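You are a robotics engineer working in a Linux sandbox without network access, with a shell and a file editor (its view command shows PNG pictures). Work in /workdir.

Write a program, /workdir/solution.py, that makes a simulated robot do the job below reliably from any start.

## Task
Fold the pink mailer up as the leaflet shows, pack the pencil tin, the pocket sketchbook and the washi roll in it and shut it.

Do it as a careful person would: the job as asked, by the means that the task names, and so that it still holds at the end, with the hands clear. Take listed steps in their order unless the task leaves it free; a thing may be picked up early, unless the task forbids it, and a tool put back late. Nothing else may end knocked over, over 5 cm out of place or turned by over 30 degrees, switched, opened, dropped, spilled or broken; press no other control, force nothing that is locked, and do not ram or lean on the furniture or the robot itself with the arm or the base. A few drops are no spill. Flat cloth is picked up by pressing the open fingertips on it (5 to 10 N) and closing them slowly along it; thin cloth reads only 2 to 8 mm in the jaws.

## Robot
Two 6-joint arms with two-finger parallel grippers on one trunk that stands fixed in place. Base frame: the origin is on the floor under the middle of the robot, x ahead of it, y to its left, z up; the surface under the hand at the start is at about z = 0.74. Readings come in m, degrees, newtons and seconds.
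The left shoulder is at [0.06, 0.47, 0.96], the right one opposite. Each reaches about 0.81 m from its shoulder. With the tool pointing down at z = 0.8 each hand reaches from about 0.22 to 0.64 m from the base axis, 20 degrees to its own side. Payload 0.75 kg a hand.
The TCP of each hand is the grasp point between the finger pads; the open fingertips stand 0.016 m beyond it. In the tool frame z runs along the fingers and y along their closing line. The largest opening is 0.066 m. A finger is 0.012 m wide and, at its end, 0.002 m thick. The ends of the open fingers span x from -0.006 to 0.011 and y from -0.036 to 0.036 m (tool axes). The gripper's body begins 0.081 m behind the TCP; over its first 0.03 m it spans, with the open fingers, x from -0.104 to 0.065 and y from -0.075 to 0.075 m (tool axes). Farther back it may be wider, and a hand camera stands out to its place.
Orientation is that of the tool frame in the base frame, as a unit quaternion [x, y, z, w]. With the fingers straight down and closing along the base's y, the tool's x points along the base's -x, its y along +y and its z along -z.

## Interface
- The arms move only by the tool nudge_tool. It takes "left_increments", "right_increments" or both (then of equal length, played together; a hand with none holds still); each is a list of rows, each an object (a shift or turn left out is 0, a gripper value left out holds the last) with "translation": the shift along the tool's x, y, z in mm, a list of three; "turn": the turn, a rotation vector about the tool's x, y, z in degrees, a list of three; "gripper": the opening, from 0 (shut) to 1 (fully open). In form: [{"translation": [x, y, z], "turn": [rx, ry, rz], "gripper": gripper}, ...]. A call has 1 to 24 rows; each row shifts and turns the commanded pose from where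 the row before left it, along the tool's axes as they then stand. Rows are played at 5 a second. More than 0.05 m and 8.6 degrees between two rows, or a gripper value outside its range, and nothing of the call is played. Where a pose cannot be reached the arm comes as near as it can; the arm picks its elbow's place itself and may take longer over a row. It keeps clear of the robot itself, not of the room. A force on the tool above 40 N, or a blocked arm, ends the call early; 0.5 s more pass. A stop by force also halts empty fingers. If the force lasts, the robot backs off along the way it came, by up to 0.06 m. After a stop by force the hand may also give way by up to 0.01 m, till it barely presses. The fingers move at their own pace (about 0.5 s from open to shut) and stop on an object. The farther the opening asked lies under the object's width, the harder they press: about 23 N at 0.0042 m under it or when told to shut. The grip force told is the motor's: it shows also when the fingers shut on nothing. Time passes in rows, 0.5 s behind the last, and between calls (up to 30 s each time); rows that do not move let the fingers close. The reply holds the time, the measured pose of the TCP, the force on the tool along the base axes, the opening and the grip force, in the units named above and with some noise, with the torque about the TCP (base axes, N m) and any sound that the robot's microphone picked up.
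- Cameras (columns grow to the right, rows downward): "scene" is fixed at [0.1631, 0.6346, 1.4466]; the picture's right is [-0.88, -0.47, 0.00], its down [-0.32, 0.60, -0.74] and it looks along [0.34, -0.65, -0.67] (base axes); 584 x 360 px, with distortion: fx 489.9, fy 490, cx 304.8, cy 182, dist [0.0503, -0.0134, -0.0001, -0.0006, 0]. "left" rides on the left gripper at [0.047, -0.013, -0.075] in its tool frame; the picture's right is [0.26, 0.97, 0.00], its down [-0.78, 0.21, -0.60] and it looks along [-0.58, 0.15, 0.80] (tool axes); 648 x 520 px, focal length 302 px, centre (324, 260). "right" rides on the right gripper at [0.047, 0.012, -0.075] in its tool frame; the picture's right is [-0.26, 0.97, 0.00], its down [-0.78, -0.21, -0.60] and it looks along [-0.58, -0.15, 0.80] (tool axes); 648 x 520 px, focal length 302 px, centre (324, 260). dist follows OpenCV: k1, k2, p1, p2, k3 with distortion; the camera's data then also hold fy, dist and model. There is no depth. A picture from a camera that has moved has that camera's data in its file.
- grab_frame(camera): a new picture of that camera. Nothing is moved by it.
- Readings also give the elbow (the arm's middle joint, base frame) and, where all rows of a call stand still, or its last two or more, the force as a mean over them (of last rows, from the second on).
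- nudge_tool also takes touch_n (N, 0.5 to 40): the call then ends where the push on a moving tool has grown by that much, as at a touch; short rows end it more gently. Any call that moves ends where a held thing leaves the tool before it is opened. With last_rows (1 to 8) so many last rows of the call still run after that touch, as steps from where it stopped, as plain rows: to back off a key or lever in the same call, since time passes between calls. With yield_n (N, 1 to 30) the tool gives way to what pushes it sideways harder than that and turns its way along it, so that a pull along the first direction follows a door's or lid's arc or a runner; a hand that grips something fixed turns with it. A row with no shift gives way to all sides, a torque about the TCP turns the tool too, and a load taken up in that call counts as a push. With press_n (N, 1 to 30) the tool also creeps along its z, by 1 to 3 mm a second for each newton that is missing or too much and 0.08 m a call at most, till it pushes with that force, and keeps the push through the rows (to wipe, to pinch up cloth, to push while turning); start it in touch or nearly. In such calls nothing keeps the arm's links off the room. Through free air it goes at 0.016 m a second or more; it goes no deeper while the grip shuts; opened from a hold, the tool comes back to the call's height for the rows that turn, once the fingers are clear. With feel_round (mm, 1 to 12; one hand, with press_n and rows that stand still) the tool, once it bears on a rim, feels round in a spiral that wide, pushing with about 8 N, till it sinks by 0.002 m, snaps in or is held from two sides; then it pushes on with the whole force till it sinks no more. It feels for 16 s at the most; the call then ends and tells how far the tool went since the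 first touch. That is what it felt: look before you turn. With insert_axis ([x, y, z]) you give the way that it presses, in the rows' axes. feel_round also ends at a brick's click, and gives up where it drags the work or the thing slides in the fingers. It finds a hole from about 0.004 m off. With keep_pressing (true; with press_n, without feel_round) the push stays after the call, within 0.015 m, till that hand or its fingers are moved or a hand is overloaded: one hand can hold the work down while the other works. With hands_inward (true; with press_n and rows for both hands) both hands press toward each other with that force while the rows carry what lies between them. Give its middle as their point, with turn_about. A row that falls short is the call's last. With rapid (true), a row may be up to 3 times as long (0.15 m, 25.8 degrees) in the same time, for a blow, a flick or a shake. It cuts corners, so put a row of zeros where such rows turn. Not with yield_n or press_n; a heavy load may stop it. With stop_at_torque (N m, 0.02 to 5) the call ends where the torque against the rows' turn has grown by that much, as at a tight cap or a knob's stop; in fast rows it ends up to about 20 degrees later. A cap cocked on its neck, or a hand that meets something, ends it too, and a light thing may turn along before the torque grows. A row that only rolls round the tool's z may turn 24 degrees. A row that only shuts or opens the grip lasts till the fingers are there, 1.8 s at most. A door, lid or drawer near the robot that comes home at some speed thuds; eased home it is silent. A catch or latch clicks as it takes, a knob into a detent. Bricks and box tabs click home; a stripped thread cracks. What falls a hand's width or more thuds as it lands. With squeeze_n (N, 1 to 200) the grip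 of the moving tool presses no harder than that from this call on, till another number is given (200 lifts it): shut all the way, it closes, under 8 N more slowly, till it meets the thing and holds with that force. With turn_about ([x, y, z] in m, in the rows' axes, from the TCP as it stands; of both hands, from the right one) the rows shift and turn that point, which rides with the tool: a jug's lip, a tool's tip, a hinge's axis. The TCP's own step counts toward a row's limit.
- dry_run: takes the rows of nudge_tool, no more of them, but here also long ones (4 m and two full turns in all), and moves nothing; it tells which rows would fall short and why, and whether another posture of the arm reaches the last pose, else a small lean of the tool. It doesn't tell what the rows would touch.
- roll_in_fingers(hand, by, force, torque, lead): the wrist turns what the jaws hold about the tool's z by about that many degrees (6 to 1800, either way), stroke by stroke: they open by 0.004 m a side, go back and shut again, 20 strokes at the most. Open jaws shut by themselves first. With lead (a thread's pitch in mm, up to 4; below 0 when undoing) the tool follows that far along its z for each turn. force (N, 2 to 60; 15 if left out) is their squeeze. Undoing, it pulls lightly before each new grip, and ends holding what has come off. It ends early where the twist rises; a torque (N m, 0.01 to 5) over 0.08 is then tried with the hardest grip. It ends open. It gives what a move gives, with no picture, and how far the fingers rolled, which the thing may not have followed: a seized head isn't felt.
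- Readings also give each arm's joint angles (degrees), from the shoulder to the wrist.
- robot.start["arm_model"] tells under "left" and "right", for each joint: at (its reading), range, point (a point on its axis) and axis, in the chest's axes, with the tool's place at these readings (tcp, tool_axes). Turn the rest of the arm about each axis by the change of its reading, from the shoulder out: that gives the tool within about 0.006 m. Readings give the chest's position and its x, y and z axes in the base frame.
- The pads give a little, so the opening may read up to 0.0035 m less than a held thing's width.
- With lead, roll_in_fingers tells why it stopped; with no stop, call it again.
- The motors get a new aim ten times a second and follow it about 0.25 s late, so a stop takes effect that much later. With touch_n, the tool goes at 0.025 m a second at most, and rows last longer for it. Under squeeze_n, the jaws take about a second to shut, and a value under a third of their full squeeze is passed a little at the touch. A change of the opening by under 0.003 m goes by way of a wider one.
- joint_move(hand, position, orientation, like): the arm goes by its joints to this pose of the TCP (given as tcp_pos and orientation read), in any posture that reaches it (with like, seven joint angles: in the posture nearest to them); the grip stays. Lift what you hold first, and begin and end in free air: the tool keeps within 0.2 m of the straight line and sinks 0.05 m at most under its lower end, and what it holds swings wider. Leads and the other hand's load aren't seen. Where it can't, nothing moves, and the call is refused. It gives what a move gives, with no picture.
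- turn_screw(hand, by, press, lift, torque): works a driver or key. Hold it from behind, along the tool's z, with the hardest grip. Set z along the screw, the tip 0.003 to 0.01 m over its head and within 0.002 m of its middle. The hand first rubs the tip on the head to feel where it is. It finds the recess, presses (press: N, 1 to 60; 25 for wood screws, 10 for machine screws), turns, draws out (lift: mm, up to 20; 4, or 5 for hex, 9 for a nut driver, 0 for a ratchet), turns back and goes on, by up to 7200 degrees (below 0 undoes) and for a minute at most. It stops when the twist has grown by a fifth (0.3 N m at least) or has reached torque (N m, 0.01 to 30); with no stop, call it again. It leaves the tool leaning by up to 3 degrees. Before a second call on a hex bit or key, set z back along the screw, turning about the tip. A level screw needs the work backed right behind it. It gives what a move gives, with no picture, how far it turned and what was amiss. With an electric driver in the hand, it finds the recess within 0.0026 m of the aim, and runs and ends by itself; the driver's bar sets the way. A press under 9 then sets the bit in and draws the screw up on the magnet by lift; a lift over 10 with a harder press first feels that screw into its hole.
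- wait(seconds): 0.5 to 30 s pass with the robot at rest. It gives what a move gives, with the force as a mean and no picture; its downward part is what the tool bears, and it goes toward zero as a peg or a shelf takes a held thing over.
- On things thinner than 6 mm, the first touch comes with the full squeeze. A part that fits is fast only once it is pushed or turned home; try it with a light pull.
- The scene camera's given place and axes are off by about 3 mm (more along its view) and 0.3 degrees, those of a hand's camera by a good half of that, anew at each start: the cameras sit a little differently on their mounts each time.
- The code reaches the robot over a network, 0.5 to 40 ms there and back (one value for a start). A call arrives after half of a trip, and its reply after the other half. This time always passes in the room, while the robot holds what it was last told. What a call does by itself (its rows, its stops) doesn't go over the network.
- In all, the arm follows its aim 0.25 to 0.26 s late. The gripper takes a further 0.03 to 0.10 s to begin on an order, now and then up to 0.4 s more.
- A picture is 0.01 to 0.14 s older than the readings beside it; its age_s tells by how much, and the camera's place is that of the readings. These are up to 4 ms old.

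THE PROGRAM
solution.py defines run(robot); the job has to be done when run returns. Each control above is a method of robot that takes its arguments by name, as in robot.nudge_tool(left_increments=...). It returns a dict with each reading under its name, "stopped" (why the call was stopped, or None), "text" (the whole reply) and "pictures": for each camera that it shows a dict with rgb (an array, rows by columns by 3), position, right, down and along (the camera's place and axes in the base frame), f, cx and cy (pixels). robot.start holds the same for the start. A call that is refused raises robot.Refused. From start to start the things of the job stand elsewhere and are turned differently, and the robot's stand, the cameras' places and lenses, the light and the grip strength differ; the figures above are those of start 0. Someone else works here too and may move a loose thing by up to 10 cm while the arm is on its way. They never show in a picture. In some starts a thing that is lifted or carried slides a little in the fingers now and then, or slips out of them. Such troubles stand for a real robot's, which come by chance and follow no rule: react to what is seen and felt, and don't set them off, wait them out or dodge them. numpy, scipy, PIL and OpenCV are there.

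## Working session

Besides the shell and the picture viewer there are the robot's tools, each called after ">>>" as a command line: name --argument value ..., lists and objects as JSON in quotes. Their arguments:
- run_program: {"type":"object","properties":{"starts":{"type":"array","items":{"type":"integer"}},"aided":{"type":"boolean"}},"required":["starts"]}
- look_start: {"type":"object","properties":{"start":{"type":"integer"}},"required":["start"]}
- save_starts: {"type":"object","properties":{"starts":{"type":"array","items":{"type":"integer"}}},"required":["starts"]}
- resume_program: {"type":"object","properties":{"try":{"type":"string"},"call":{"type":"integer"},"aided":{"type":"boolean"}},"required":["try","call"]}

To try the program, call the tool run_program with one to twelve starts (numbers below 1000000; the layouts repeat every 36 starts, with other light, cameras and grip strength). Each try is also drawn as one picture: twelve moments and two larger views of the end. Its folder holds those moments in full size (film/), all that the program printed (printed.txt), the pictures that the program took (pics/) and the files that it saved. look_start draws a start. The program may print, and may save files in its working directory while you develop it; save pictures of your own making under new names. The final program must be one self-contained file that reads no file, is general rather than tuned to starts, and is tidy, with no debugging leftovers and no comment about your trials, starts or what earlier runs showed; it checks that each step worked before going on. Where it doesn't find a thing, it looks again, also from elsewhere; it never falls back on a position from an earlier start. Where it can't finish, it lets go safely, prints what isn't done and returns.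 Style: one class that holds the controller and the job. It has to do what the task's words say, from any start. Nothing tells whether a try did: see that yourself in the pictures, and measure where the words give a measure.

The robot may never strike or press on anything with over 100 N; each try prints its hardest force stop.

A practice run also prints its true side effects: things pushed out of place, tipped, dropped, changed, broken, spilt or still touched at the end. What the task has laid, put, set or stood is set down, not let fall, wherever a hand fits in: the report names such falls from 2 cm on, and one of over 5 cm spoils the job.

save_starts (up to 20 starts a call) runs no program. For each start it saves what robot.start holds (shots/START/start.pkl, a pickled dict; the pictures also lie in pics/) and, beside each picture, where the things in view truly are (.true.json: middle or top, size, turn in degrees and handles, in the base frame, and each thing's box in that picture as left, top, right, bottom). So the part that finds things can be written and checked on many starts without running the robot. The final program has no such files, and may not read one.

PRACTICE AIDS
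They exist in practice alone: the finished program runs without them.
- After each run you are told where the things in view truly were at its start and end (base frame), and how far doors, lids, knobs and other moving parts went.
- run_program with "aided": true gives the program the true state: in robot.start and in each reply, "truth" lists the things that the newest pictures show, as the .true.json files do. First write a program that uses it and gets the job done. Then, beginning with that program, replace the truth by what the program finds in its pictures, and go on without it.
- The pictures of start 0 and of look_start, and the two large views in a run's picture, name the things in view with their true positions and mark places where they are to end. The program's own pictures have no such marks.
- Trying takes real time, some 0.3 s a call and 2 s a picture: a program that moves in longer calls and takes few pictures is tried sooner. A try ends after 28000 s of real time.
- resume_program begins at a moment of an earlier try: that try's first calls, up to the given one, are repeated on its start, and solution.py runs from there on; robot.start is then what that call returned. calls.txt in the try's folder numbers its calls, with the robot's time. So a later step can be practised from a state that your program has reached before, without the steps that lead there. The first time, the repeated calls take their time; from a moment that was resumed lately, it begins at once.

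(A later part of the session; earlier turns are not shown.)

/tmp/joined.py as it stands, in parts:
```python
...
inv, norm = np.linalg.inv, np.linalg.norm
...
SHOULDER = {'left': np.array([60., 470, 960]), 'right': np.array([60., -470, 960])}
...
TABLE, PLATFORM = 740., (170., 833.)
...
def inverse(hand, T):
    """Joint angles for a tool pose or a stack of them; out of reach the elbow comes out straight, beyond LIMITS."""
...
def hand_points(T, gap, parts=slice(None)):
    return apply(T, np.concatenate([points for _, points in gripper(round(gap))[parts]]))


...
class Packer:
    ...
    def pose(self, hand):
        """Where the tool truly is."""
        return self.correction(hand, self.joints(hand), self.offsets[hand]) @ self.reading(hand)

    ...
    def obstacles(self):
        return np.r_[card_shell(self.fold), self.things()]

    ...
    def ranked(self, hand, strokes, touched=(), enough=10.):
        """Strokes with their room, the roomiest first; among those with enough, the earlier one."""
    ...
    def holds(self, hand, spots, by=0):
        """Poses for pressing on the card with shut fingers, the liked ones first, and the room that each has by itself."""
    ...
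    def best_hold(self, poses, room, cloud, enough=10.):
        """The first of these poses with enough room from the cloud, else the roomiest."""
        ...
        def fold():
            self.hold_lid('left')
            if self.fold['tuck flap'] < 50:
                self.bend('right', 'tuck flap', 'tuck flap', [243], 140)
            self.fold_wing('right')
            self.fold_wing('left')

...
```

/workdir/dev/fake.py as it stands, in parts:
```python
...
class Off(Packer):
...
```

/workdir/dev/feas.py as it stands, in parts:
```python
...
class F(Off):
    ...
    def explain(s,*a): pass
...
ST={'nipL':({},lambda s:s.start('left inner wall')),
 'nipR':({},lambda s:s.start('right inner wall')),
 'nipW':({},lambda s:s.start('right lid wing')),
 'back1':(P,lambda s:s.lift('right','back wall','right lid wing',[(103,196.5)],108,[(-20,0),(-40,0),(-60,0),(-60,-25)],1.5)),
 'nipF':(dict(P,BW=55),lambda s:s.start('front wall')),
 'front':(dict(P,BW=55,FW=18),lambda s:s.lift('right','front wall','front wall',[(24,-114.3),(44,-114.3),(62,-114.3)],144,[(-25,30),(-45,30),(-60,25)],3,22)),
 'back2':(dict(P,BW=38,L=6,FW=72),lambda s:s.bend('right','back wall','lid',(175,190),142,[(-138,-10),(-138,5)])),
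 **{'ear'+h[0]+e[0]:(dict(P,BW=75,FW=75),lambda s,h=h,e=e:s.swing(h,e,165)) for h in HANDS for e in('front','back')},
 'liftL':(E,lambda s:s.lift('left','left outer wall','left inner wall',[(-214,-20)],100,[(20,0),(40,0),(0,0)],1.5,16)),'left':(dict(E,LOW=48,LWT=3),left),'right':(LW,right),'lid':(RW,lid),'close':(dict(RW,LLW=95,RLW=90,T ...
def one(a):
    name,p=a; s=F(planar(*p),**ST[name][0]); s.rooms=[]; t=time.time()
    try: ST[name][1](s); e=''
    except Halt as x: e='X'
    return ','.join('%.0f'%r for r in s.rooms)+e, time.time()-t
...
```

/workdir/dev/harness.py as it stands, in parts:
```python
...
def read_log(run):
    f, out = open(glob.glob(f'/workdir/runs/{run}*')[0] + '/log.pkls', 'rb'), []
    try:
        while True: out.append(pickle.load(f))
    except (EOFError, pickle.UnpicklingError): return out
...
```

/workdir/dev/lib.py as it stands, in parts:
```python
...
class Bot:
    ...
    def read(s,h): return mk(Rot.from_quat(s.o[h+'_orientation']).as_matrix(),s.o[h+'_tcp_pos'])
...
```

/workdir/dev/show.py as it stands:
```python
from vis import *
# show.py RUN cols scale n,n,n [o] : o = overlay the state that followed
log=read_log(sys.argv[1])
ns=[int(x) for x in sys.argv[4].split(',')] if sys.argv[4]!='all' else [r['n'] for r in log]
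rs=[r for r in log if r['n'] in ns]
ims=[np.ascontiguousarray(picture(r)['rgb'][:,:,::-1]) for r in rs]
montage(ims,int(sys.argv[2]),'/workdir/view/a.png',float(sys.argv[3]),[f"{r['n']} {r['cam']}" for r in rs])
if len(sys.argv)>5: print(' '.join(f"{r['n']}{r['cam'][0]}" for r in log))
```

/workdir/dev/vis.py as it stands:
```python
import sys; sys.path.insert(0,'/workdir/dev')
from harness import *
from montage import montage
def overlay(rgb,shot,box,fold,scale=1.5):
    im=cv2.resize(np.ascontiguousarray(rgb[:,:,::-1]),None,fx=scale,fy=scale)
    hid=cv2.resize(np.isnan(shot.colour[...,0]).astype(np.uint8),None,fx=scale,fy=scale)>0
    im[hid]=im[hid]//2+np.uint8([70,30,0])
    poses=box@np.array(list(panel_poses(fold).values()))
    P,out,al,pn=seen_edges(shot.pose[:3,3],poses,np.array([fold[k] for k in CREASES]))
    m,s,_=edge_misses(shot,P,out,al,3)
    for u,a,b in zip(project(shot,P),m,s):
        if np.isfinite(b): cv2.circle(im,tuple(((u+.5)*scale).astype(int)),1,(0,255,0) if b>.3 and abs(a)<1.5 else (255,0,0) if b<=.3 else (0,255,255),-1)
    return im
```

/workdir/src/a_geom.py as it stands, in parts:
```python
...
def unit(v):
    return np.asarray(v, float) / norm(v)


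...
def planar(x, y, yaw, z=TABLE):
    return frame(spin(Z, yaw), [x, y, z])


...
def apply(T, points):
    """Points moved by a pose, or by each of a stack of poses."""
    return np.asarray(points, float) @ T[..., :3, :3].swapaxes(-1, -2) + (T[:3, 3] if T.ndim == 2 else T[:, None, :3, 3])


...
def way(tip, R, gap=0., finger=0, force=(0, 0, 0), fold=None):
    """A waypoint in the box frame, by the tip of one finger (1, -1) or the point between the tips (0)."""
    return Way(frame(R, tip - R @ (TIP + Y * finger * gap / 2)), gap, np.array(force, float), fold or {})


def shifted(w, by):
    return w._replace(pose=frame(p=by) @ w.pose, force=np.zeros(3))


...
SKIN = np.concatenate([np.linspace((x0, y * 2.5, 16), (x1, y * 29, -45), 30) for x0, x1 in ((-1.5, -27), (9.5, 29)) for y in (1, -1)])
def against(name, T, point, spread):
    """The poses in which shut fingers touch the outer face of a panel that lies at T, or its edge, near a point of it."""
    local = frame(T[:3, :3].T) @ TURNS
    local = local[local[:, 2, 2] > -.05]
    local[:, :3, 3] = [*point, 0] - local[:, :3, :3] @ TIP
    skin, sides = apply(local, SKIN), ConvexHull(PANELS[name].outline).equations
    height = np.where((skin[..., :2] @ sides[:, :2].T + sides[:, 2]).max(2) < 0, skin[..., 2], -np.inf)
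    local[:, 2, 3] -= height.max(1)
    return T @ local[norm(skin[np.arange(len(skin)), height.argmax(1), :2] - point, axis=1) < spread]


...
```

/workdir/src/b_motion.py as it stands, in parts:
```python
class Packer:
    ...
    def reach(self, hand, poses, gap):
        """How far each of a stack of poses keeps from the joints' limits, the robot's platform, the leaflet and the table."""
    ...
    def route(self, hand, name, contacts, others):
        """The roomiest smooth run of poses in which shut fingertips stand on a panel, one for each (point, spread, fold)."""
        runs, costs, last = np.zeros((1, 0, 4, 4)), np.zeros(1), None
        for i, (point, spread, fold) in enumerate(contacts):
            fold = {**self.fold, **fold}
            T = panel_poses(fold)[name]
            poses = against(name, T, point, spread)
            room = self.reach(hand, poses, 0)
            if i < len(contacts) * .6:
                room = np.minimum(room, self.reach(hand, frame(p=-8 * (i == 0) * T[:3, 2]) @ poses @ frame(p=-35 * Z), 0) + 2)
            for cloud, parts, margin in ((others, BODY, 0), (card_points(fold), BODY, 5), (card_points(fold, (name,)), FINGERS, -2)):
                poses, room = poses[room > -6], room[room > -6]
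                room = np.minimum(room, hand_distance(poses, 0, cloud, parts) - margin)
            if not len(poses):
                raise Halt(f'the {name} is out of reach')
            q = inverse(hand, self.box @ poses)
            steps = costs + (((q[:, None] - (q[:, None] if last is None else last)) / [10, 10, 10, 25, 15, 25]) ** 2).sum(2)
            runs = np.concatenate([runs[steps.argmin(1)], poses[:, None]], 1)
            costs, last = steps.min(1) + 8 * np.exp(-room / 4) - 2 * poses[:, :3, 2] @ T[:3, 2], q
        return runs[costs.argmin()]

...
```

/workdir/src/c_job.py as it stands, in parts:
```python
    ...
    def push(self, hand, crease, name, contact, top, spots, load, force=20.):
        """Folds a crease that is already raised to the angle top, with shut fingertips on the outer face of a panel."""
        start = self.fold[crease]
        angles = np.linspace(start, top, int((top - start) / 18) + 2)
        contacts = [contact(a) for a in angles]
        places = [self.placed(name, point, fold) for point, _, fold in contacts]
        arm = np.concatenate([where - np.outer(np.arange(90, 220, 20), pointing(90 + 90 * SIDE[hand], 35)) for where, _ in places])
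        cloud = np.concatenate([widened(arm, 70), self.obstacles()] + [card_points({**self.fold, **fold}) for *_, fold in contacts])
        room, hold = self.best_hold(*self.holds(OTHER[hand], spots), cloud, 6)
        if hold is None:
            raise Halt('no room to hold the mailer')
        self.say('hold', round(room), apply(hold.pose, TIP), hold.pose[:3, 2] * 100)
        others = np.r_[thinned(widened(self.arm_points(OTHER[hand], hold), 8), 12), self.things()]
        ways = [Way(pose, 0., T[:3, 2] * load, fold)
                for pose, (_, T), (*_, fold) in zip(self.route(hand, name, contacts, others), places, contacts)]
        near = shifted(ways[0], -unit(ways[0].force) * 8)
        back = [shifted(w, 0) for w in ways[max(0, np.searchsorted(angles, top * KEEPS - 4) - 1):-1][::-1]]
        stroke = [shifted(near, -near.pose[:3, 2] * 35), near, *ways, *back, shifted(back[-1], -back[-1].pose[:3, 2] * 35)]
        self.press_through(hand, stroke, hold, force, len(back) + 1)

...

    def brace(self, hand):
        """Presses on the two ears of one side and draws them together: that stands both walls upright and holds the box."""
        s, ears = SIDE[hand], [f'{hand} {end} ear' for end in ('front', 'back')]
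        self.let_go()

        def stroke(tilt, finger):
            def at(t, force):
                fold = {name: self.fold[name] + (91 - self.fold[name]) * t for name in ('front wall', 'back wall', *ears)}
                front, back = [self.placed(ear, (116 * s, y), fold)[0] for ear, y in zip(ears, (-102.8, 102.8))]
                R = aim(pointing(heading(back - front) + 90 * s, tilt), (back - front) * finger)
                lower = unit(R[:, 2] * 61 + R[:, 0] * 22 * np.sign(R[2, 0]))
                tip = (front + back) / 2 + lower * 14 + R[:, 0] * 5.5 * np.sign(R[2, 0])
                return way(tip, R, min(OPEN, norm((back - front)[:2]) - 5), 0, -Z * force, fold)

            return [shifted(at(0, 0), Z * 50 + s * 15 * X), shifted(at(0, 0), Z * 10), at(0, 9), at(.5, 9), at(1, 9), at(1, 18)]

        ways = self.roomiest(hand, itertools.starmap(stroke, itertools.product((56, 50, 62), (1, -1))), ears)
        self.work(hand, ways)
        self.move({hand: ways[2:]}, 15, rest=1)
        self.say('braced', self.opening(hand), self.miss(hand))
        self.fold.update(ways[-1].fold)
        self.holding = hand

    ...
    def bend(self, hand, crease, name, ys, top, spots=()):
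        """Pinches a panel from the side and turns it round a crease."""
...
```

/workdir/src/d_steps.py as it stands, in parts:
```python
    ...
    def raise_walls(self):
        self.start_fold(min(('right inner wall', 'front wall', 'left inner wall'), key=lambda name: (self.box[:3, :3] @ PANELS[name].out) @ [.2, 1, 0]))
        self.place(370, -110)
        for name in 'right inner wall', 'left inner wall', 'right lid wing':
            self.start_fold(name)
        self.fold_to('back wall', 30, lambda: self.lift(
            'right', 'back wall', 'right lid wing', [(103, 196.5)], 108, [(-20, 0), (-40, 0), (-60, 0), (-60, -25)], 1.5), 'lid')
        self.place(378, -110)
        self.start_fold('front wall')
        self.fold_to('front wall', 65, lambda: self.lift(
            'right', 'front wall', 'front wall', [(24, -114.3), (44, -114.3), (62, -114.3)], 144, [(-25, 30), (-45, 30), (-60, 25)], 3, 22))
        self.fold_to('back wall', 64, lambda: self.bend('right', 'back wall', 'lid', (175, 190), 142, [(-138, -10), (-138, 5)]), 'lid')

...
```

```bash
cd /workdir; python - <<'E'
import re
def sub(f,a,b,n=1):
    s=open(f).read(); assert s.count(a)>=1,(f,a); open(f,'w').write(s.replace(a,b) if n==0 else s.replace(a,b,n))
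open('/workdir/dev/ed.py','w').write('''def sub(f,a,b,n=1):
    f='/workdir/src/'+f+'.py' if '/' not in f else f
    s=open(f).read(); assert s.count(a)>=1,(f,a); open(f,'w').write(s.replace(a,b) if n==0 else s.replace(a,b,n))
''')
sub('src/a_geom.py',"local = local[local[:, 2, 2] > -.05]","local = local[local[:, 2, 2] > -.4]")
sub('src/b_motion.py',"""            room = self.reach(hand, poses, 0)
            if i <""","""            room = np.minimum(self.reach(hand, poses, 0), 3 * (apply(poses, SKIN[::30])[..., 2].min(1) - 5))
            if i <""")
sub('src/c_job.py',"near = shifted(ways[0], -unit(ways[0].force) * 8)","near = shifted(ways[0], -unit(ways[0].force * [1, 1, 0]) * 9)")
sub('src/c_job.py',"""    def brace(self, hand):""","""    def bend_back_wall(self):
        \"\"\"Pushes the lid forward from behind, lower down the farther it goes, so that its own crease does not give way.\"\"\"
        def contact(a):
            late = np.interp(a, (65, 105), (0, 1))
            return (103 - 20 * late, 184 - 42 * late), 18, {'back wall': a}

        self.push('right', 'back wall', 'right lid wing', contact, 146, [(-105, -10), (-122, -10), (-138, -10)], 2, 20)

    def brace(self, hand):""")
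sub('src/d_steps.py',"lambda: self.bend('right', 'back wall', 'lid', (175, 190), 142, [(-138, -10), (-138, 5)]), 'lid')","self.bend_back_wall, 'lid')")
sub('dev/feas.py',"lambda s:s.bend('right','back wall','lid',(175,190),142,[(-138,-10),(-138,5)])","lambda s:s.bend_back_wall()")
sub('dev/feas.py',"s=F(planar(*p),**ST[name][0]); s.rooms=[]","s=F(planar(*p[:3]),**ST[name][0]); s.rear=(*p,np.inf)[3]; s.rooms=[]")
sub('dev/feas.py',"'back2':(dict(P,BW=38,L=6,FW=72)","'back2':(dict(P,BW=42,L=2)")
sub('dev/feas.py',"'nipF':(dict(P,BW=55)","'nipF':(dict(P,BW=66)")
sub('dev/feas.py',"'front':(dict(P,BW=55,FW=18)","'front':(dict(P,BW=66,FW=16)")
sub('dev/feas.py',"(dict(P,BW=75,FW=75),lambda s,h=h","(dict(P,BW=62,FW=62),lambda s,h=h")
E
cd dev; python feas.py back1,back2,nipF,front,earlf,earlb,earrf,earrb "[(x,y,-90,r) for y in (-110,-220) for x,r in ((255,535),(290,535),(320,535),(350,535),(378,535),(300,580),(378,580),(400,580),(378,650))]"
```

```text
['back1', 'back2', 'nipF', 'front', 'earlf', 'earlb', 'earrf', 'earrb'] ['1.1', '1.7', '0.2', '2.2', '0.4', '0.4', '0.3', '0.6']
255 -110 -90 535 : -8 | 6,12 | X | X | 6X | 6X | 6X | 6,0
290 -110 -90 535 : 1 | 6,12 | X | X | 6X | 6X | 6X | 6X
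320 -110 -90 535 : X | 6,24 | X | X | 6X | 6X | 6X | 6X
350 -110 -90 535 : X | 6,10 | 2 | -6 | 6X | 6X | 6X | 6X
378 -110 -90 535 : X | 6,0 | 10 | 2 | 6X | 6X | 6X | 6X
300 -110 -90 580 : 1 | 6,12 | X | X | 6X | 6X | 6X | 6,-4
378 -110 -90 580 : X | 6,11 | 10 | 2 | 6X | 6X | 6X | 6X
400 -110 -90 580 : X | 6,7 | 10 | 1 | 6X | 6X | 6X | 6X
378 -110 -90 650 : 5 | 6,12 | 10 | 2 | 6X | 6X | 6X | 6X
255 -220 -90 535 : X | 6,12 | X | X | 6X | 6X | 6X | 6,-1
290 -220 -90 535 : 1 | 6,12 | X | X | 6X | 6X | 6X | 6X
320 -220 -90 535 : X | 6,20 | X | X | 6X | 6X | 6X | 6X
350 -220 -90 535 : X | 6,10 | 2 | -6 | 6X | 6X | 4X | 4X
378 -220 -90 535 : X | 6,0 | 10 | -2 | 6X | 6X | 1X | 1X
300 -220 -90 580 : 1 | 6,12 | X | X | 6X | 6X | 6X | 6,-0
378 -220 -90 580 : X | 6,11 | 10 | -2 | 6X | 6X | 1X | 1X
400 -220 -90 580 : X | 6,5 | 10 | -4 | 6X | 6X | -1X | -1X
378 -220 -90 650 : 5 | 6,10 | 10 | -2 | 6X | 6X | 1X | 1X
```

```bash
cd /workdir/dev; python - <<'E'
from ed import sub
sub('b_motion',"3 * (apply(poses, SKIN[::30])[..., 2].min(1) - 5))","3 * (apply(poses, SKIN[::30])[..., 2].min(1) - 2))")
sub('c_job',"""            return (s * (115 - 5 * late), y * (63 + 13 * late)), 16 + 12 * late, {name: a}""",
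"""            return (s * (115 - 2 * late), y * (low + 3 * late)), 16 + 6 * late, {name: a}""")
sub('c_job',"""        y = np.sign(PANELS[name].outline[0, 1])
""","""        y, low = np.sign(PANELS[name].outline[0, 1]), 51.5 + 12 / np.sin(np.radians(self.fold[f'{end} wall']))
""")
E
cat > t1.py <<'E'
from feas import *
class G(F):
    def plan(s,hand,strokes,spots,touched=()):
        strokes=list(strokes)
        r=s.ranked(hand,strokes,touched)
        print(hand,'stroke rooms',[round(x[0]) for x in r][:5],end='')
        if r: Off.explain(s,hand,r[0][1],touched)
        P,room=s.holds(OTHER[hand],spots); print(' holds',len(P),room.max(initial=-99),'alone',s.best_hold(P,room,s.obstacles())[0],end=' ')
        a,b=super().plan(hand,strokes,spots,touched); print(s.rooms,apply(b.pose,TIP),b.pose[:3,2]*100); return a,b
for name,p in ('back1',(255,-110,-90,535)),('back1',(300,-110,-90,580)),('front',(370,-110,-90,580)),('front',(370,-200,-90,580)):
    s=G(planar(*p[:3]),**ST[name][0]); s.rear=p[3]; s.rooms=[]
    try: ST[name][1](s)
    except Halt as e: print(e)
E
python t1.py | sed 's/reach/r/g' | cut -c1-220;  python feas.py earlf,earlb,earrf,earrb "[(x,y,-90,r) for y in (-110,-220) for x,r in ((350,535),(378,535),(378,580))]"
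```

```text
right stroke rooms [10, 10, 10, 10, 10]    27:r1 19:r1 23:r1 22:FL 21:FL 20:FTF 18:FTF 17:FTF 17:FTF 17:BTF 18:BTF 18:BTF 20:FTF 18:BTF 17:BTF 17:FTF 17:FTF 27:FTF [-19. -37. -91.] [-20. -30. -93.] [ 1.   0.  -0.2]
 holds 1110 10.0 alone 10.0 [np.float64(-7.7)] [-60.  -25.    3.8] [  8.9  10.7 -99. ]
right stroke rooms [10, 10, 10, 10, 10]    19:r1 15:r1 16:r1 20:r1 21:FL 20:FTF 18:FTF 17:FTF 17:FTF 17:BTF 18:BTF 18:BTF 20:FTF 18:BTF 17:BTF 17:FTF 17:FTF 27:FTF [-19. -37. -91.] [-20. -30. -93.] [ 1.   0.  -0.2]
 holds 1730 10.0 alone 10.0 [np.float64(0.7)] [-60.  -25.    4.9] [ 74.3   0.  -66.9]
right stroke rooms [10, 10, 10, 10, 10]    27:r4 10:r4 18:r4 23:r4 27:r4 29:r4 30:r4 31:r4 32:r4 32:r4 32:r4 32:r4 29:BRLW 24:BRLW 32:r4 32:r4 32:r4 31:r4 35:BBW [  0.  14. -99.] [  0.  14. -99.] [1. 0. 0.]
 holds 1107 10.0 alone 10.0 [np.float64(1.8)] [-60.   25.    3.5] [ 13.4   3.6 -99. ]
right stroke rooms [10, 10, 10, 10, 10]    22:r4 10:r4 14:r4 16:r4 18:r4 20:r4 22:r4 23:r4 24:r4 24:r4 24:r4 24:r4 23:r4 23:r4 24:r4 24:r4 24:r4 23:r4 31:r4 [  0.  14. -99.] [  0.  14. -99.] [1. 0. 0.]
 holds 256 5.985517858597412 alone 5.970699036102928 [np.float64(0.8)] [-60.   25.    7.1] [ 74.3   0.  -66.9]
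['earlf', 'earlb', 'earrf', 'earrb'] ['1.5', '1.6', '1.5', '1.7']
350 -110 -90 535 : 6,-3 | 6,8 | 6,8 | 6,8
378 -110 -90 535 : 6,-1 | 6,8 | 6,5 | 6,8
378 -110 -90 580 : 6,-1 | 6,8 | 6,5 | 6,8
350 -220 -90 535 : 6,-1 | 6,-2 | 4,8 | 4,8
378 -220 -90 535 : 6,2 | 6,-0 | 1,8 | 1,8
378 -220 -90 580 : 6,2 | 6,-0 | 1,8 | 1,8
```

```bash
cd /workdir; ./o 087_start11 38 47 | cut -c1-170;  ./o 087_start11 53 61 | cut -c1-170; ./o 087_start20 40 45 | cut -c1-170; ./o 087_start25 40 47 | cut -c1-170; ./o 087_start8 39 41 | cut -c1-170;  ./o 087_start8 47 54 | cut -c1-170; ./o 087_start3 131 138 | cut -c1-170
```

```text
38 find washi roll 3.7 [446.7 75.1 746. ] (44, 44, 16)
38 frame [-4. 1.9] 0.1
38 survey 0.0 229.0 644.6 [445.9 74.8] -94.5
38 MARK STAGE raise the front and back walls 65s
38 MARK folding the right inner wall 65s
38 nip right 10.0 [-3.8 -0. -99.9]
38 travel right 33 14 9
39 . r 10 F [1. -0.1 2.6] ask [0. 0. 0.] tip [185.7 25.4 47.2] miss [0.8 3.4 0.4] gap 65.8 bias [-0.6 0. -0.2]
40 . r 2 F [1.4 0.2 0.7] ask [0. 0. 0.] tip [187.6 24.7 9. ] miss [2.6 2.7 1.2] gap 65.8 bias [-0.5 0. -0.2]
41 . r 1 F [3.6 0.6 -2.4] ask [0. 0. 0.] tip [185.4 24.3 10.6] miss [0.4 2.3 2.9] gap 65.8 bias [-0.5 0. -0.2]
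42 . r 1 F [3. -0.8 -3.4] ask [0. 0. 0.] tip [185.3 23.1 10.4] miss [0.4 1.1 2.7] gap 65.8 bias [-0.5 0. -0.2]
43 . r 3 F [-0.9 -1. 15.4] ask [0. 0. -8.] tip [185.6 20.5 2.4] miss [0.7 -1.5 0.7] gap 65.6 bias [-0.5 0. -0.2]
44 . r 1 F [-0.1 -0.5 27.9] ask [0. 0. -20.] tip [185.8 20.6 2.2] miss [0.8 -1.4 0.5] gap 65.7 bias [-0.5 0. -0.2]
45 . r 6 F [-5.9 -2.3 32.6] ask [0. 0. -20.] tip [183.4 20.5 2.6] miss [0.4 -1.5 0.8] gap 61.3 bias [-0.5 0. -0.2]
45 closed 20 61.3 [0.4 -1.5 0.8]
46 . r 15 F [3. 2.1 2.3] ask [0. 0. -20.] tip [176.5 19.2 11.8] miss [-4.3 -2.8 -2.8] gap 39.9 bias [-0.5 0. -0.2]
46 carried 20 39.9 [-4.3 -2.8 -2.8]
47 . r 4 F [-1.6 -1.1 -0.9] ask [0. 0. 0.] tip [184.4 20.5 17.2] miss [3.7 -1.5 2.6] gap 65.2 bias [-0.5 0. -0.2]
53 LOOK 798/837 (361,-278,-105) d(1,0,-0) RIW=-0 err -0.1 -0.1 0.3
53 MARK folding the right inner wall 82s
53 nip right 10.0 [-3.8 -0. -99.9]
53 travel right 33 14 8
54 . r 9 F [0.7 0.7 2.4] ask [0. 0. 0.] tip [184.8 22.5 45.7] miss [-0.2 0.5 -1.1] gap 65.5 bias [-0.6 0.1 -0.2]
55 . r 2 F [1. 0.7 1.6] ask [0. 0. 0.] tip [187.1 24.4 7.7] miss [2.1 2.4 -0.1] gap 65.5 bias [-0.6 0. -0.2]
56 . r 1 F [3.6 -0.8 -2.9] ask [0. 0. 0.] tip [185.6 25.3 9.9] miss [0.7 3.3 2.2] gap 65.5 bias [-0.6 0. -0.2]
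57 . r 1 F [3.2 -0.9 -3.3] ask [0. 0. 0.] tip [184.8 23. 10.1] miss [-0.2 1. 2.4] gap 65.5 bias [-0.6 0. -0.2]
58 . r 3 F [-2. -1.4 18.1] ask [0. 0. -8.] tip [185.8 19.7 2.5] miss [0.8 -2.3 0.8] gap 65.6 bias [-0.6 0. -0.2]
59 . r 1 F [0.6 0.2 29.1] ask [0. 0. -20.] tip [185.8 19.8 2.3] miss [0.8 -2.2 0.5] gap 65.7 bias [-0.6 0. -0.2]
60 . r 6 F [-3.3 -0.9 26.5] ask [0. 0. -20.] tip [183.6 19.4 2.3] miss [0.7 -2.6 0.5] gap 60.8 bias [-0.6 0. -0.2]
60 closed 20 60.8 [0.7 -2.6 0.5]
61 . r 15 F [3.8 1.5 -1.3] ask [0. 0. -20.] tip [178.6 17.8 12.3] miss [-2.1 -4.2 -2.3] gap 39.7 bias [-0.6 0. -0.2]
61 carried 20 39.7 [-2.1 -4.2 -2.3]
40 find washi roll 4.1 [522.4 232.8 746. ] (44, 44, 16)
40 frame [1.8 4.1] 0.6
40 survey 0.0 233.4 652.6 [521.8 232.8] -85.5
40 MARK STAGE raise the front and back walls 73s
40 MARK folding the right inner wall 73s
40 nip right 10.0 [-3.8 -0. -99.9]
40 travel right 35 14 8
41 . r 9 F [-3.9 -2.7 1.2] ask [0. 0. 0.] tip [184. 1.1 46.7] miss [-0.9 1.1 -0.1] gap 65.7 bias [-0.1 0. -0.1]
42 . r 2 F [0.4 1. 2.2] ask [0. 0. 0.] tip [183.8 0.1 6.7] miss [-1.2 0.1 -1. ] gap 65.7 bias [-0.1 0. -0.1]
43 . r 3 F [-3.2 -1.7 19.1] ask [0. 0. -8.] tip [185. 0.2 3.6] miss [0. 0.2 1.9] gap 65.6 bias [-0.1 0. -0.1]
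44 . r 1 F [-1.2 -0.6 30.7] ask [0. 0. -20.] tip [185.1 0.1 3.5] miss [0.1 0.1 1.8] gap 65.6 bias [-0.1 0. -0.1]
45 . r 6 F [-4.7 -8.3 32.8] ask [0. 0. -20.] tip [196.9 0.8 3. ] miss [13.9 0.8 1.2] gap 41.6 bias [-0.1 0. -0.1]
45 closed 20 41.6 [13.9 0.8 1.2]
45 carried 20 41.6 [13.9 0.8 1.2]
40 find washi roll 3.4 [443.2 242.2 746. ] (44, 44, 16)
40 frame [-0.1 1.5] 0.5
40 survey 0.0 228.5 620.3 [443.1 241.4] -90.0
40 MARK STAGE raise the front and back walls 72s
40 MARK folding the right inner wall 72s
40 nip right 10.0 [-3.8 -0. -99.9]
40 travel right 32 14 27
41 . r 24 F [0.8 -0.1 1.9] ask [0. 0. 0.] tip [193.5 3.1 70.1] miss [8.5 3.1 23.4] gap 66.0 bias [-0.1 0. -0.1]
42 . r 4 F [0. -0.2 2.3] ask [0. 0. 0.] tip [186.3 -0.4 45.4] miss [1.3 -0.4 -1.3] gap 66.0 bias [-0.1 0. -0.1]
43 . r 2 F [0.7 1.1 1.7] ask [0. 0. 0.] tip [184.9 0.9 7. ] miss [-0.1 0.9 -0.7] gap 66.0 bias [-0. 0. -0.1]
44 . r 3 F [-2.2 -3.3 20.4] ask [0. 0. -8.] tip [184.5 0.8 2.7] miss [-0.4 0.8 1. ] gap 65.8 bias [-0. 0. -0.1]
45 . r 1 F [-0.2 -1. 32.4] ask [0. 0. -20.] tip [184.8 0.9 2.6] miss [-0.2 0.9 0.8] gap 65.8 bias [-0. 0. -0.1]
46 . r 6 F [-4.5 -5.7 27.7] ask [0. 0. -20.] tip [184.2 0.8 2.8] miss [1.2 0.8 1. ] gap 64.3 bias [-0. 0. -0.1]
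46 closed 20 64.3 [1.2 0.8 1. ]
47 . r 15 F [-0.2 -2.6 18.6] ask [0. 0. -20.] tip [182.7 1.6 16.3] miss [2. 1.6 1.7] gap 60.4 bias [-0. 0. -0.1]
47 carried 20 60.4 [2. 1.6 1.7]
39 find washi roll 3.9 [392.4 119.1 746. ] (44, 44, 16)
39 frame [-1.6 -1.1] 0.5
39 survey 0.0 183.1 563.0 [392.4 121. ] -101.2
39 MARK STAGE raise the front and back walls 68s
39 MARK folding the right inner wall 68s
39 nip right 10.0 [-3.8 -0. -99.9]
39 travel right 33 14 7
40 STOP row 8 (right hand): the force on the tool passed its limit at 53 N (the re
40 . r 8 F [-1.9 2.3 14.5] ask [0. 0. 0.] tip [264.7 -107.1 9.5] miss [79.7 -107.1 -37.2] gap 64.8 bias [-0.1 0.3 -1.1]
40 TROUBLE stopped in row 8 (right hand): the force
41 . r 3 F [0.2 1.9 9.8] ask [0. 0. 0.] tip [264.6 -107.1 9.6] miss [-0.1 -0. 0.1] gap 64.9 bias [0. 0. 0.]
47 LOOK 687/741 (279,-208,-77) d(2,0,-0) RIW=-1 err 1.5 0.1 -0.0
47 MARK folding the right inner wall 77s
47 nip right 10.0 [-3.8 -0. -99.9]
47 travel right 33 14 6
48 . r 8 F [0.5 1.1 2.4] ask [0. 0. 0.] tip [186.2 2.4 45. ] miss [1.2 2.4 -1.7] gap 66.0 bias [-0.1 0. -0.2]
49 . r 2 F [1.5 0.2 2.1] ask [0. 0. 0.] tip [185.6 -0.6 5.6] miss [0.7 -0.6 -2.1] gap 66.0 bias [-0. -0.2 -0. ]
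50 . r 3 F [1.3 -1. 18.2] ask [0. 0. -8.] tip [185.6 -0.9 0.8] miss [0.6 -0.9 -0.9] gap 65.9 bias [-0. -0.2 -0. ]
51 . r 1 F [0.6 -1.2 37.6] ask [0. 0. -20.] tip [185.8 -0.8 0.5] miss [0.8 -0.8 -1.2] gap 65.9 bias [-0. -0.2 -0. ]
52 . r 6 F [-1.5 -2.5 35.7] ask [0. 0. -20.] tip [186.6 -0.6 0.7] miss [3.7 -0.6 -1.1] gap 64.3 bias [-0. -0.2 -0. ]
52 closed 20 64.3 [3.7 -0.6 -1.1]
53 STOP row 11 (right hand): the force on the tool passed its limit at 40 N (the r
53 . r 15 F [-0.6 1.6 5.8] ask [0. 0. -20.] tip [179.3 0.3 20.8] miss [-1.5 0.3 6.2] gap 60.3 bias [-0. -0.2 -0. ]
53 TROUBLE stopped in row 11 (right hand): the forc
54 . r 3 F [-0.1 -0.1 7.3] ask [0. 0. 0.] tip [180.6 0.6 21. ] miss [1.3 0.3 0.2] gap 65.2 bias [0. 0. 0.]
131 LOOK 952/992 (373,-122,-90) d(-3,-5,-0) LIW=10 RLW=18 RIW=18 err -0.3 -0.8 -0.4
131 MARK folding the front wall 204s
131 nip right 10.0 [0. 3.8 -99.9]
131 travel left 33 14 12
132 . l 13 F [5.2 -0.9 0.4] ask [0. 0. 0.] tip [-452.8 -48.9 264.8] miss [-0.5 -1.8 0.8] gap 66.0 bias [-0.1 -0.1 0. ]
132 travel right 35 14 14
133 . r 15 F [-2.2 -3.9 1.4] ask [0. 0. 0.] tip [30.7 -84.3 47.1] miss [0.7 1. 0.3] gap 65.6 bias [0.1 -0.1 0.2]
134 . r 2 F [1.1 0.9 1.7] ask [0. 0. 0.] tip [31.1 -85.2 7.1] miss [1.1 0.1 -0.7] gap 65.6 bias [0.1 -0.1 0.2]
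135 . r 3 F [-0.7 -1.3 18.1] ask [0. 0. -8.] tip [31.2 -84.9 2.2] miss [1.2 0.4 0.4] gap 65.4 bias [0.1 -0.1 0.2]
136 . r 1 F [-0.4 0.4 27.9] ask [0. 0. -20.] tip [31.3 -84.7 1.9] miss [1.3 0.5 0.1] gap 65.4 bias [0.1 -0.1 0.2]
137 STOP row 2 (right hand): the force on the tool passed its limit at 40 N (the re
137 . r 6 F [-1.4 -1.6 2.9] ask [0. 0. -20.] tip [31.4 -84.4 2.1] miss [1.4 -1.1 0.3] gap 61.9 bias [0.1 -0.1 0.2]
137 TROUBLE stopped in row 2 (right hand): the force
138 . r 3 F [-0.5 0. 3.1] ask [0. 0. 0.] tip [30.9 -84.7 2.2] miss [-0.4 -0.3 0.1] gap 65.4 bias [0. 0. 0.]
```

```bash
cd /workdir/dev; python feas.py liftL "[(378,y,-90,560) for y in (-110,-170,-220)]"; python feas.py left,right,lid,close "[(x,y,-90,r) for y in (0,-60,-120) for x,r in ((310,535),(340,535),(370,535),(340,600))]"; python - <<'E'
from harness import *
log=read_log('087_start8')
for e in log:
    if e['n']<31 and e['cam']=='right':
        q=np.delete(np.array(e['now']['right_joint angles']),2); g=e['state']['goal']['right']; P=hand_points(g,66)
        print(e['n'],q, inverse('right',g), g[:3,3],g[:3,2], 'r',norm((P-SHOULDER['right'])[:,:2],axis=1).min(),'plat',(P[:,::2]-PLATFORM).max(1).min())
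E
./o 087_start8 18 28 | cut -c1-150
```

```text
['liftL'] ['1.1']
378 -110 -90 560 : 5
378 -170 -90 560 : 5
378 -220 -90 560 : 3
['left', 'right', 'lid', 'close'] ['0.9', '1.5', '0.2', '0.9']
310 0 -90 535 : -2,10,10,0 | 5,10,5 | 10,7,-2,-2 | 3,-2
340 0 -90 535 : -2,10,10,0 | 5,10,5 | 10,-1X | 3,2
370 0 -90 535 : -2,10,10,0 | 5,10,5 | 8X | X
340 0 -90 600 : -2,10,10,0 | 5,10,5 | 10,7,-2,-2 | 3,2
310 -60 -90 535 : -2,10,10,0 | 5,10,5 | 10,7,-2,-2 | 2,-4
340 -60 -90 535 : -2,10,10,0 | 5,10,3 | 10,-1X | 2,-3
370 -60 -90 535 : -2,10,10,0 | 5,10,3 | 8X | X
340 -60 -90 600 : -2,10,10,0 | 5,10,3 | 10,7,-2,-2 | 2,-3
310 -120 -90 535 : -2,10,10,0 | 5,8,0 | 10,7,-2,-2 | 2,-6
340 -120 -90 535 : -2,10,10,0 | 5,10X | 7,-1X | 2,-6
370 -120 -90 535 : -2,8,10,0 | 5,10X | 3X | X
340 -120 -90 600 : -2,10,10,0 | 5,10X | 7,7,-2,-2 | 2,-6
16 [ 46.    7.6 111.7  -0.2  59.9 -13. ] [ 45.7   6.8 112.1  -0.1  60.1 -13.2] [ 312.8 -211.5  906.6] [ 0.  0. -1.] r 292.62872443987226 plat 93.56577447413144
19 [-11.1 -31.5 155.1  45.2  52.6 127.6] [-11.  -31.5 155.4  45.1  52.8 128.1] [ 259.2 -394.   919.3] [ 0.3  0.5 -0.8] r 53.470713407159714 plat 80.4911693943717
24 [ 62.4 -38.6 153.6 -12.7  66.3 -27.5] [ 101.2  -30.2  161.1  -53.7   59.1 -102.9] [ 168.4 -307.2  909.1] [ 0.7  0.2 -0.7] r 36.80831420694848 plat 47.48911713085795
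28 [ -2.8  33.1  93.   29.6  86.3 117.9] [ 19.1  40.1  58.1  23.7  94.9 144.9] [ 499.6 -232.9  930.1] [-0.3  0.3 -0.9] r 409.8082752527788 plat 277.7126523056078bash: ./o: No such file or directory
```

```bash
cd /workdir; ./o 087_start0 110 121 | cut -c1-150; ./o 087_start0 27 52 | grep -E "find|survey" | cut -c1-150;  ./o 087_start28 29 52 | grep -E "find|survey|NOTE" | cut -c1-150; cd dev; python show.py 087_start28 4 0.6 all o
```

```text
110 LOOK 971/1048 (418,-99,-52) d(16,15,0) FW=40 err 0.3 0.9 0.3
110 MARK 153s
110 slide right 3 0.0 {'front wall': (90.0)} [-53. 0. -84.8]
110 travel left 33 14 11
111 . l 12 F [3.6 -2.4 1. ] ask [0. 0. 0.] tip [-397.3 196.9 264.6] miss [-4.1 2.5 0.6] gap 65.8 bias [-0.1 -0.2 0.1]
111 travel right 33 14 7
112 . r 11 F [3.4 1.9 -3.2] ask [0. 0. 0.] tip [18.5 -115. 100.6] miss [-0.9 -2.6 3.1] gap 30.1 bias [0.1 -0.1 -0.3]
113 . r 2 F [-3.1 -1.6 1.7] ask [0. 0. 0.] tip [18. -118.6 51.2] miss [-1.4 -6.2 -1.3] gap 30.1 bias [0. 0.2 -0.5]
114 . r 1 F [-2.7 -2.1 1.8] ask [0. 0. 0.] tip [19.6 -112.2 52.1] miss [0.2 0.2 -0.4] gap 30.1 bias [0. 0.2 -0.5]
115 . r 3 F [-2.7 -1.6 2.5] ask [0. 0. 0.] tip [20.9 -86.2 29.5] miss [1.5 0.2 -1. ] gap 30.1 bias [0. 0.2 -0.5]
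116 . r 5 F [0.3 -0.7 -4.1] ask [0. 0. 0.] tip [21.4 -83.5 35. ] miss [2. 2.1 0.8] gap 2.3 bias [0. 0.2 -0.5]
116 pinched 2.3 [2. 2.1 0.8]
117 . r 20 F [3.2 3.2 -2.6] ask [0. 0. 0.] tip [-25. -92. 51.6] miss [-0.2 5. 2.2] gap 2.2 bias [0. 0.2 -0.5]
118 . r 15 F [1.1 1.1 2.3] ask [0. 0. 0.] tip [16.7 -83.4 31. ] miss [-2.7 1.4 -2.1] gap 30.6 bias [0. 0.2 -0.5]
119 NOTE right hand out of reach, approached as far as the arm can: row 2 (row 2: the arm would meet the robot's body; short by 0.018 m and 0.0 degree
119 . r 4 F [1.3 0.9 -5.4] ask [0. 0. 0.] tip [15.6 -93.5 44.7] miss [-3.8 15.2 -57.5] gap 30.6 bias [0. 0.2 -0.5]
119 travel left 34 14 12
120 . l 13 F [-3.3 6.4 -1.3] ask [0. 0. 0.] tip [-92.8 -23.2 224.5] miss [-0.7 -2.5 -0.4] gap 65.8 bias [0.2 -0. -0. ]
120 travel right 25 11 13
121 . r 14 F [-0.4 0.9 -3.3] ask [0. 0. 0.] tip [126.9 -5. 129.9] miss [0.8 11.2 -74.6] gap 63.3 bias [0. 0.2 -0.5]
30 find pencil tin 4.1 [670.1 284.5 746. ] (34, 72, 16)
33 find pocket sketchbook 2.8 [517.8 299.6 746. ] (50, 38, 17)
36 find washi roll 17.7 [604. 300.1 746. ] (16, 44, 44)
38 find washi roll inf None None
40 find washi roll 25.8 [543.1 274. 746. ] (16, 44, 44)
42 find washi roll 2.7 [594.7 291. 746. ] (44, 44, 16)
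44 find washi roll 15.7 [603.9 302. 746. ] (16, 44, 44)
46 find washi roll 18.8 [589.5 297.6 746. ] (44, 44, 16)
48 find washi roll 16.0 [603.3 302.8 746. ] (16, 44, 44)
50 find washi roll 15.1 [584.3 280.7 746. ] (44, 44, 16)
52 find washi roll 4.4 [595.3 291.1 746. ] (44, 44, 16)
52 survey 0.0 286.5 653.2 [598.4 358.7] -38.2
32 find pencil tin inf None None
34 find pencil tin inf None None
36 find pencil tin inf None None
38 find pencil tin inf None None
40 find pencil tin inf None None
42 find pencil tin inf None None
44 find pencil tin inf None None
3l 6l 10l 12l 16r 19r 23r 26r 29s 30s 32l 34l 36l 38l 40l 42l 44l
```

View /workdir/view/a.png

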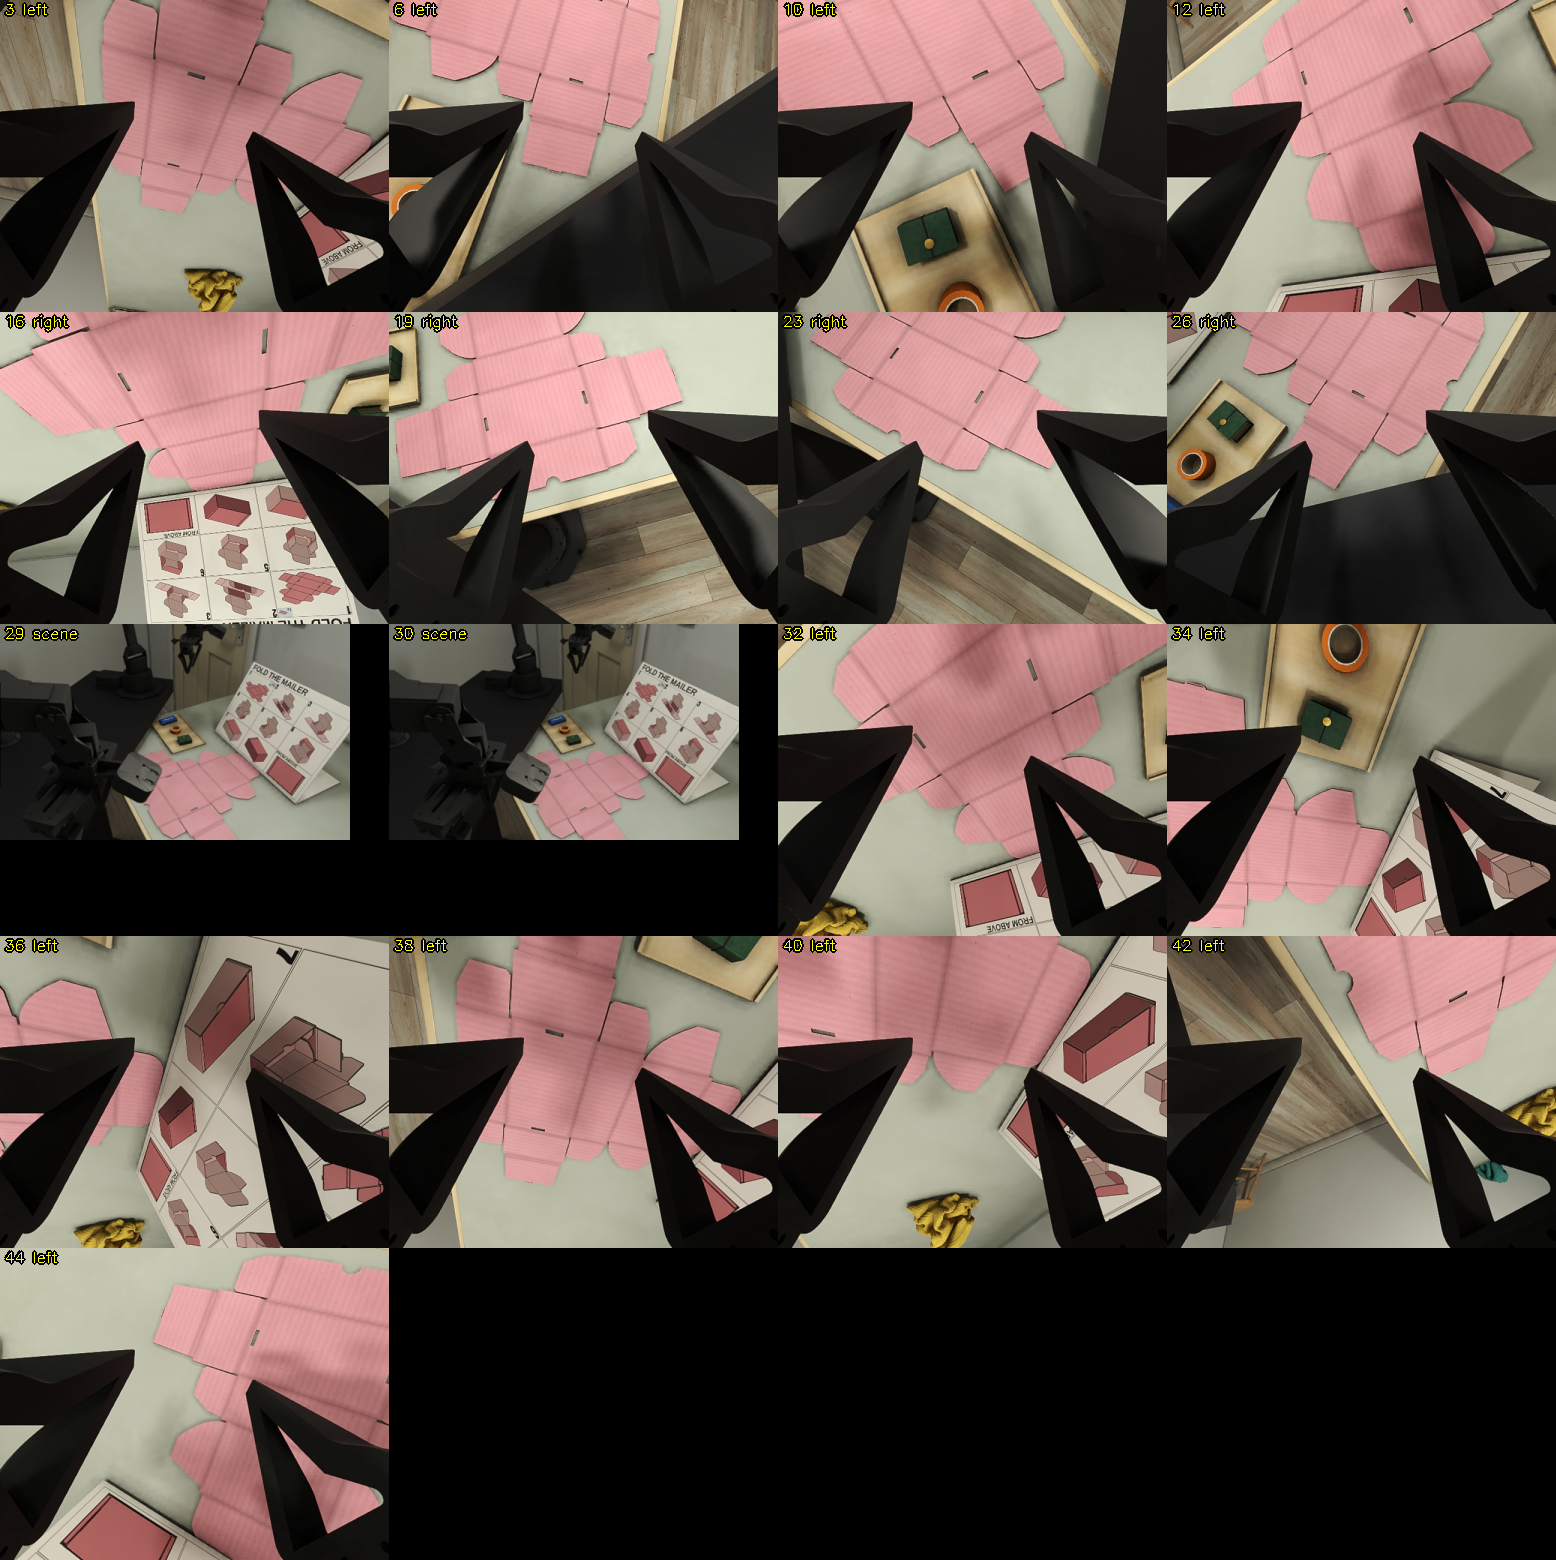

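```bash
cd /workdir/dev; python show.py 087_start0 4 0.55 27,30,33,36,42,44,46,52
```

```text
(no output)
```

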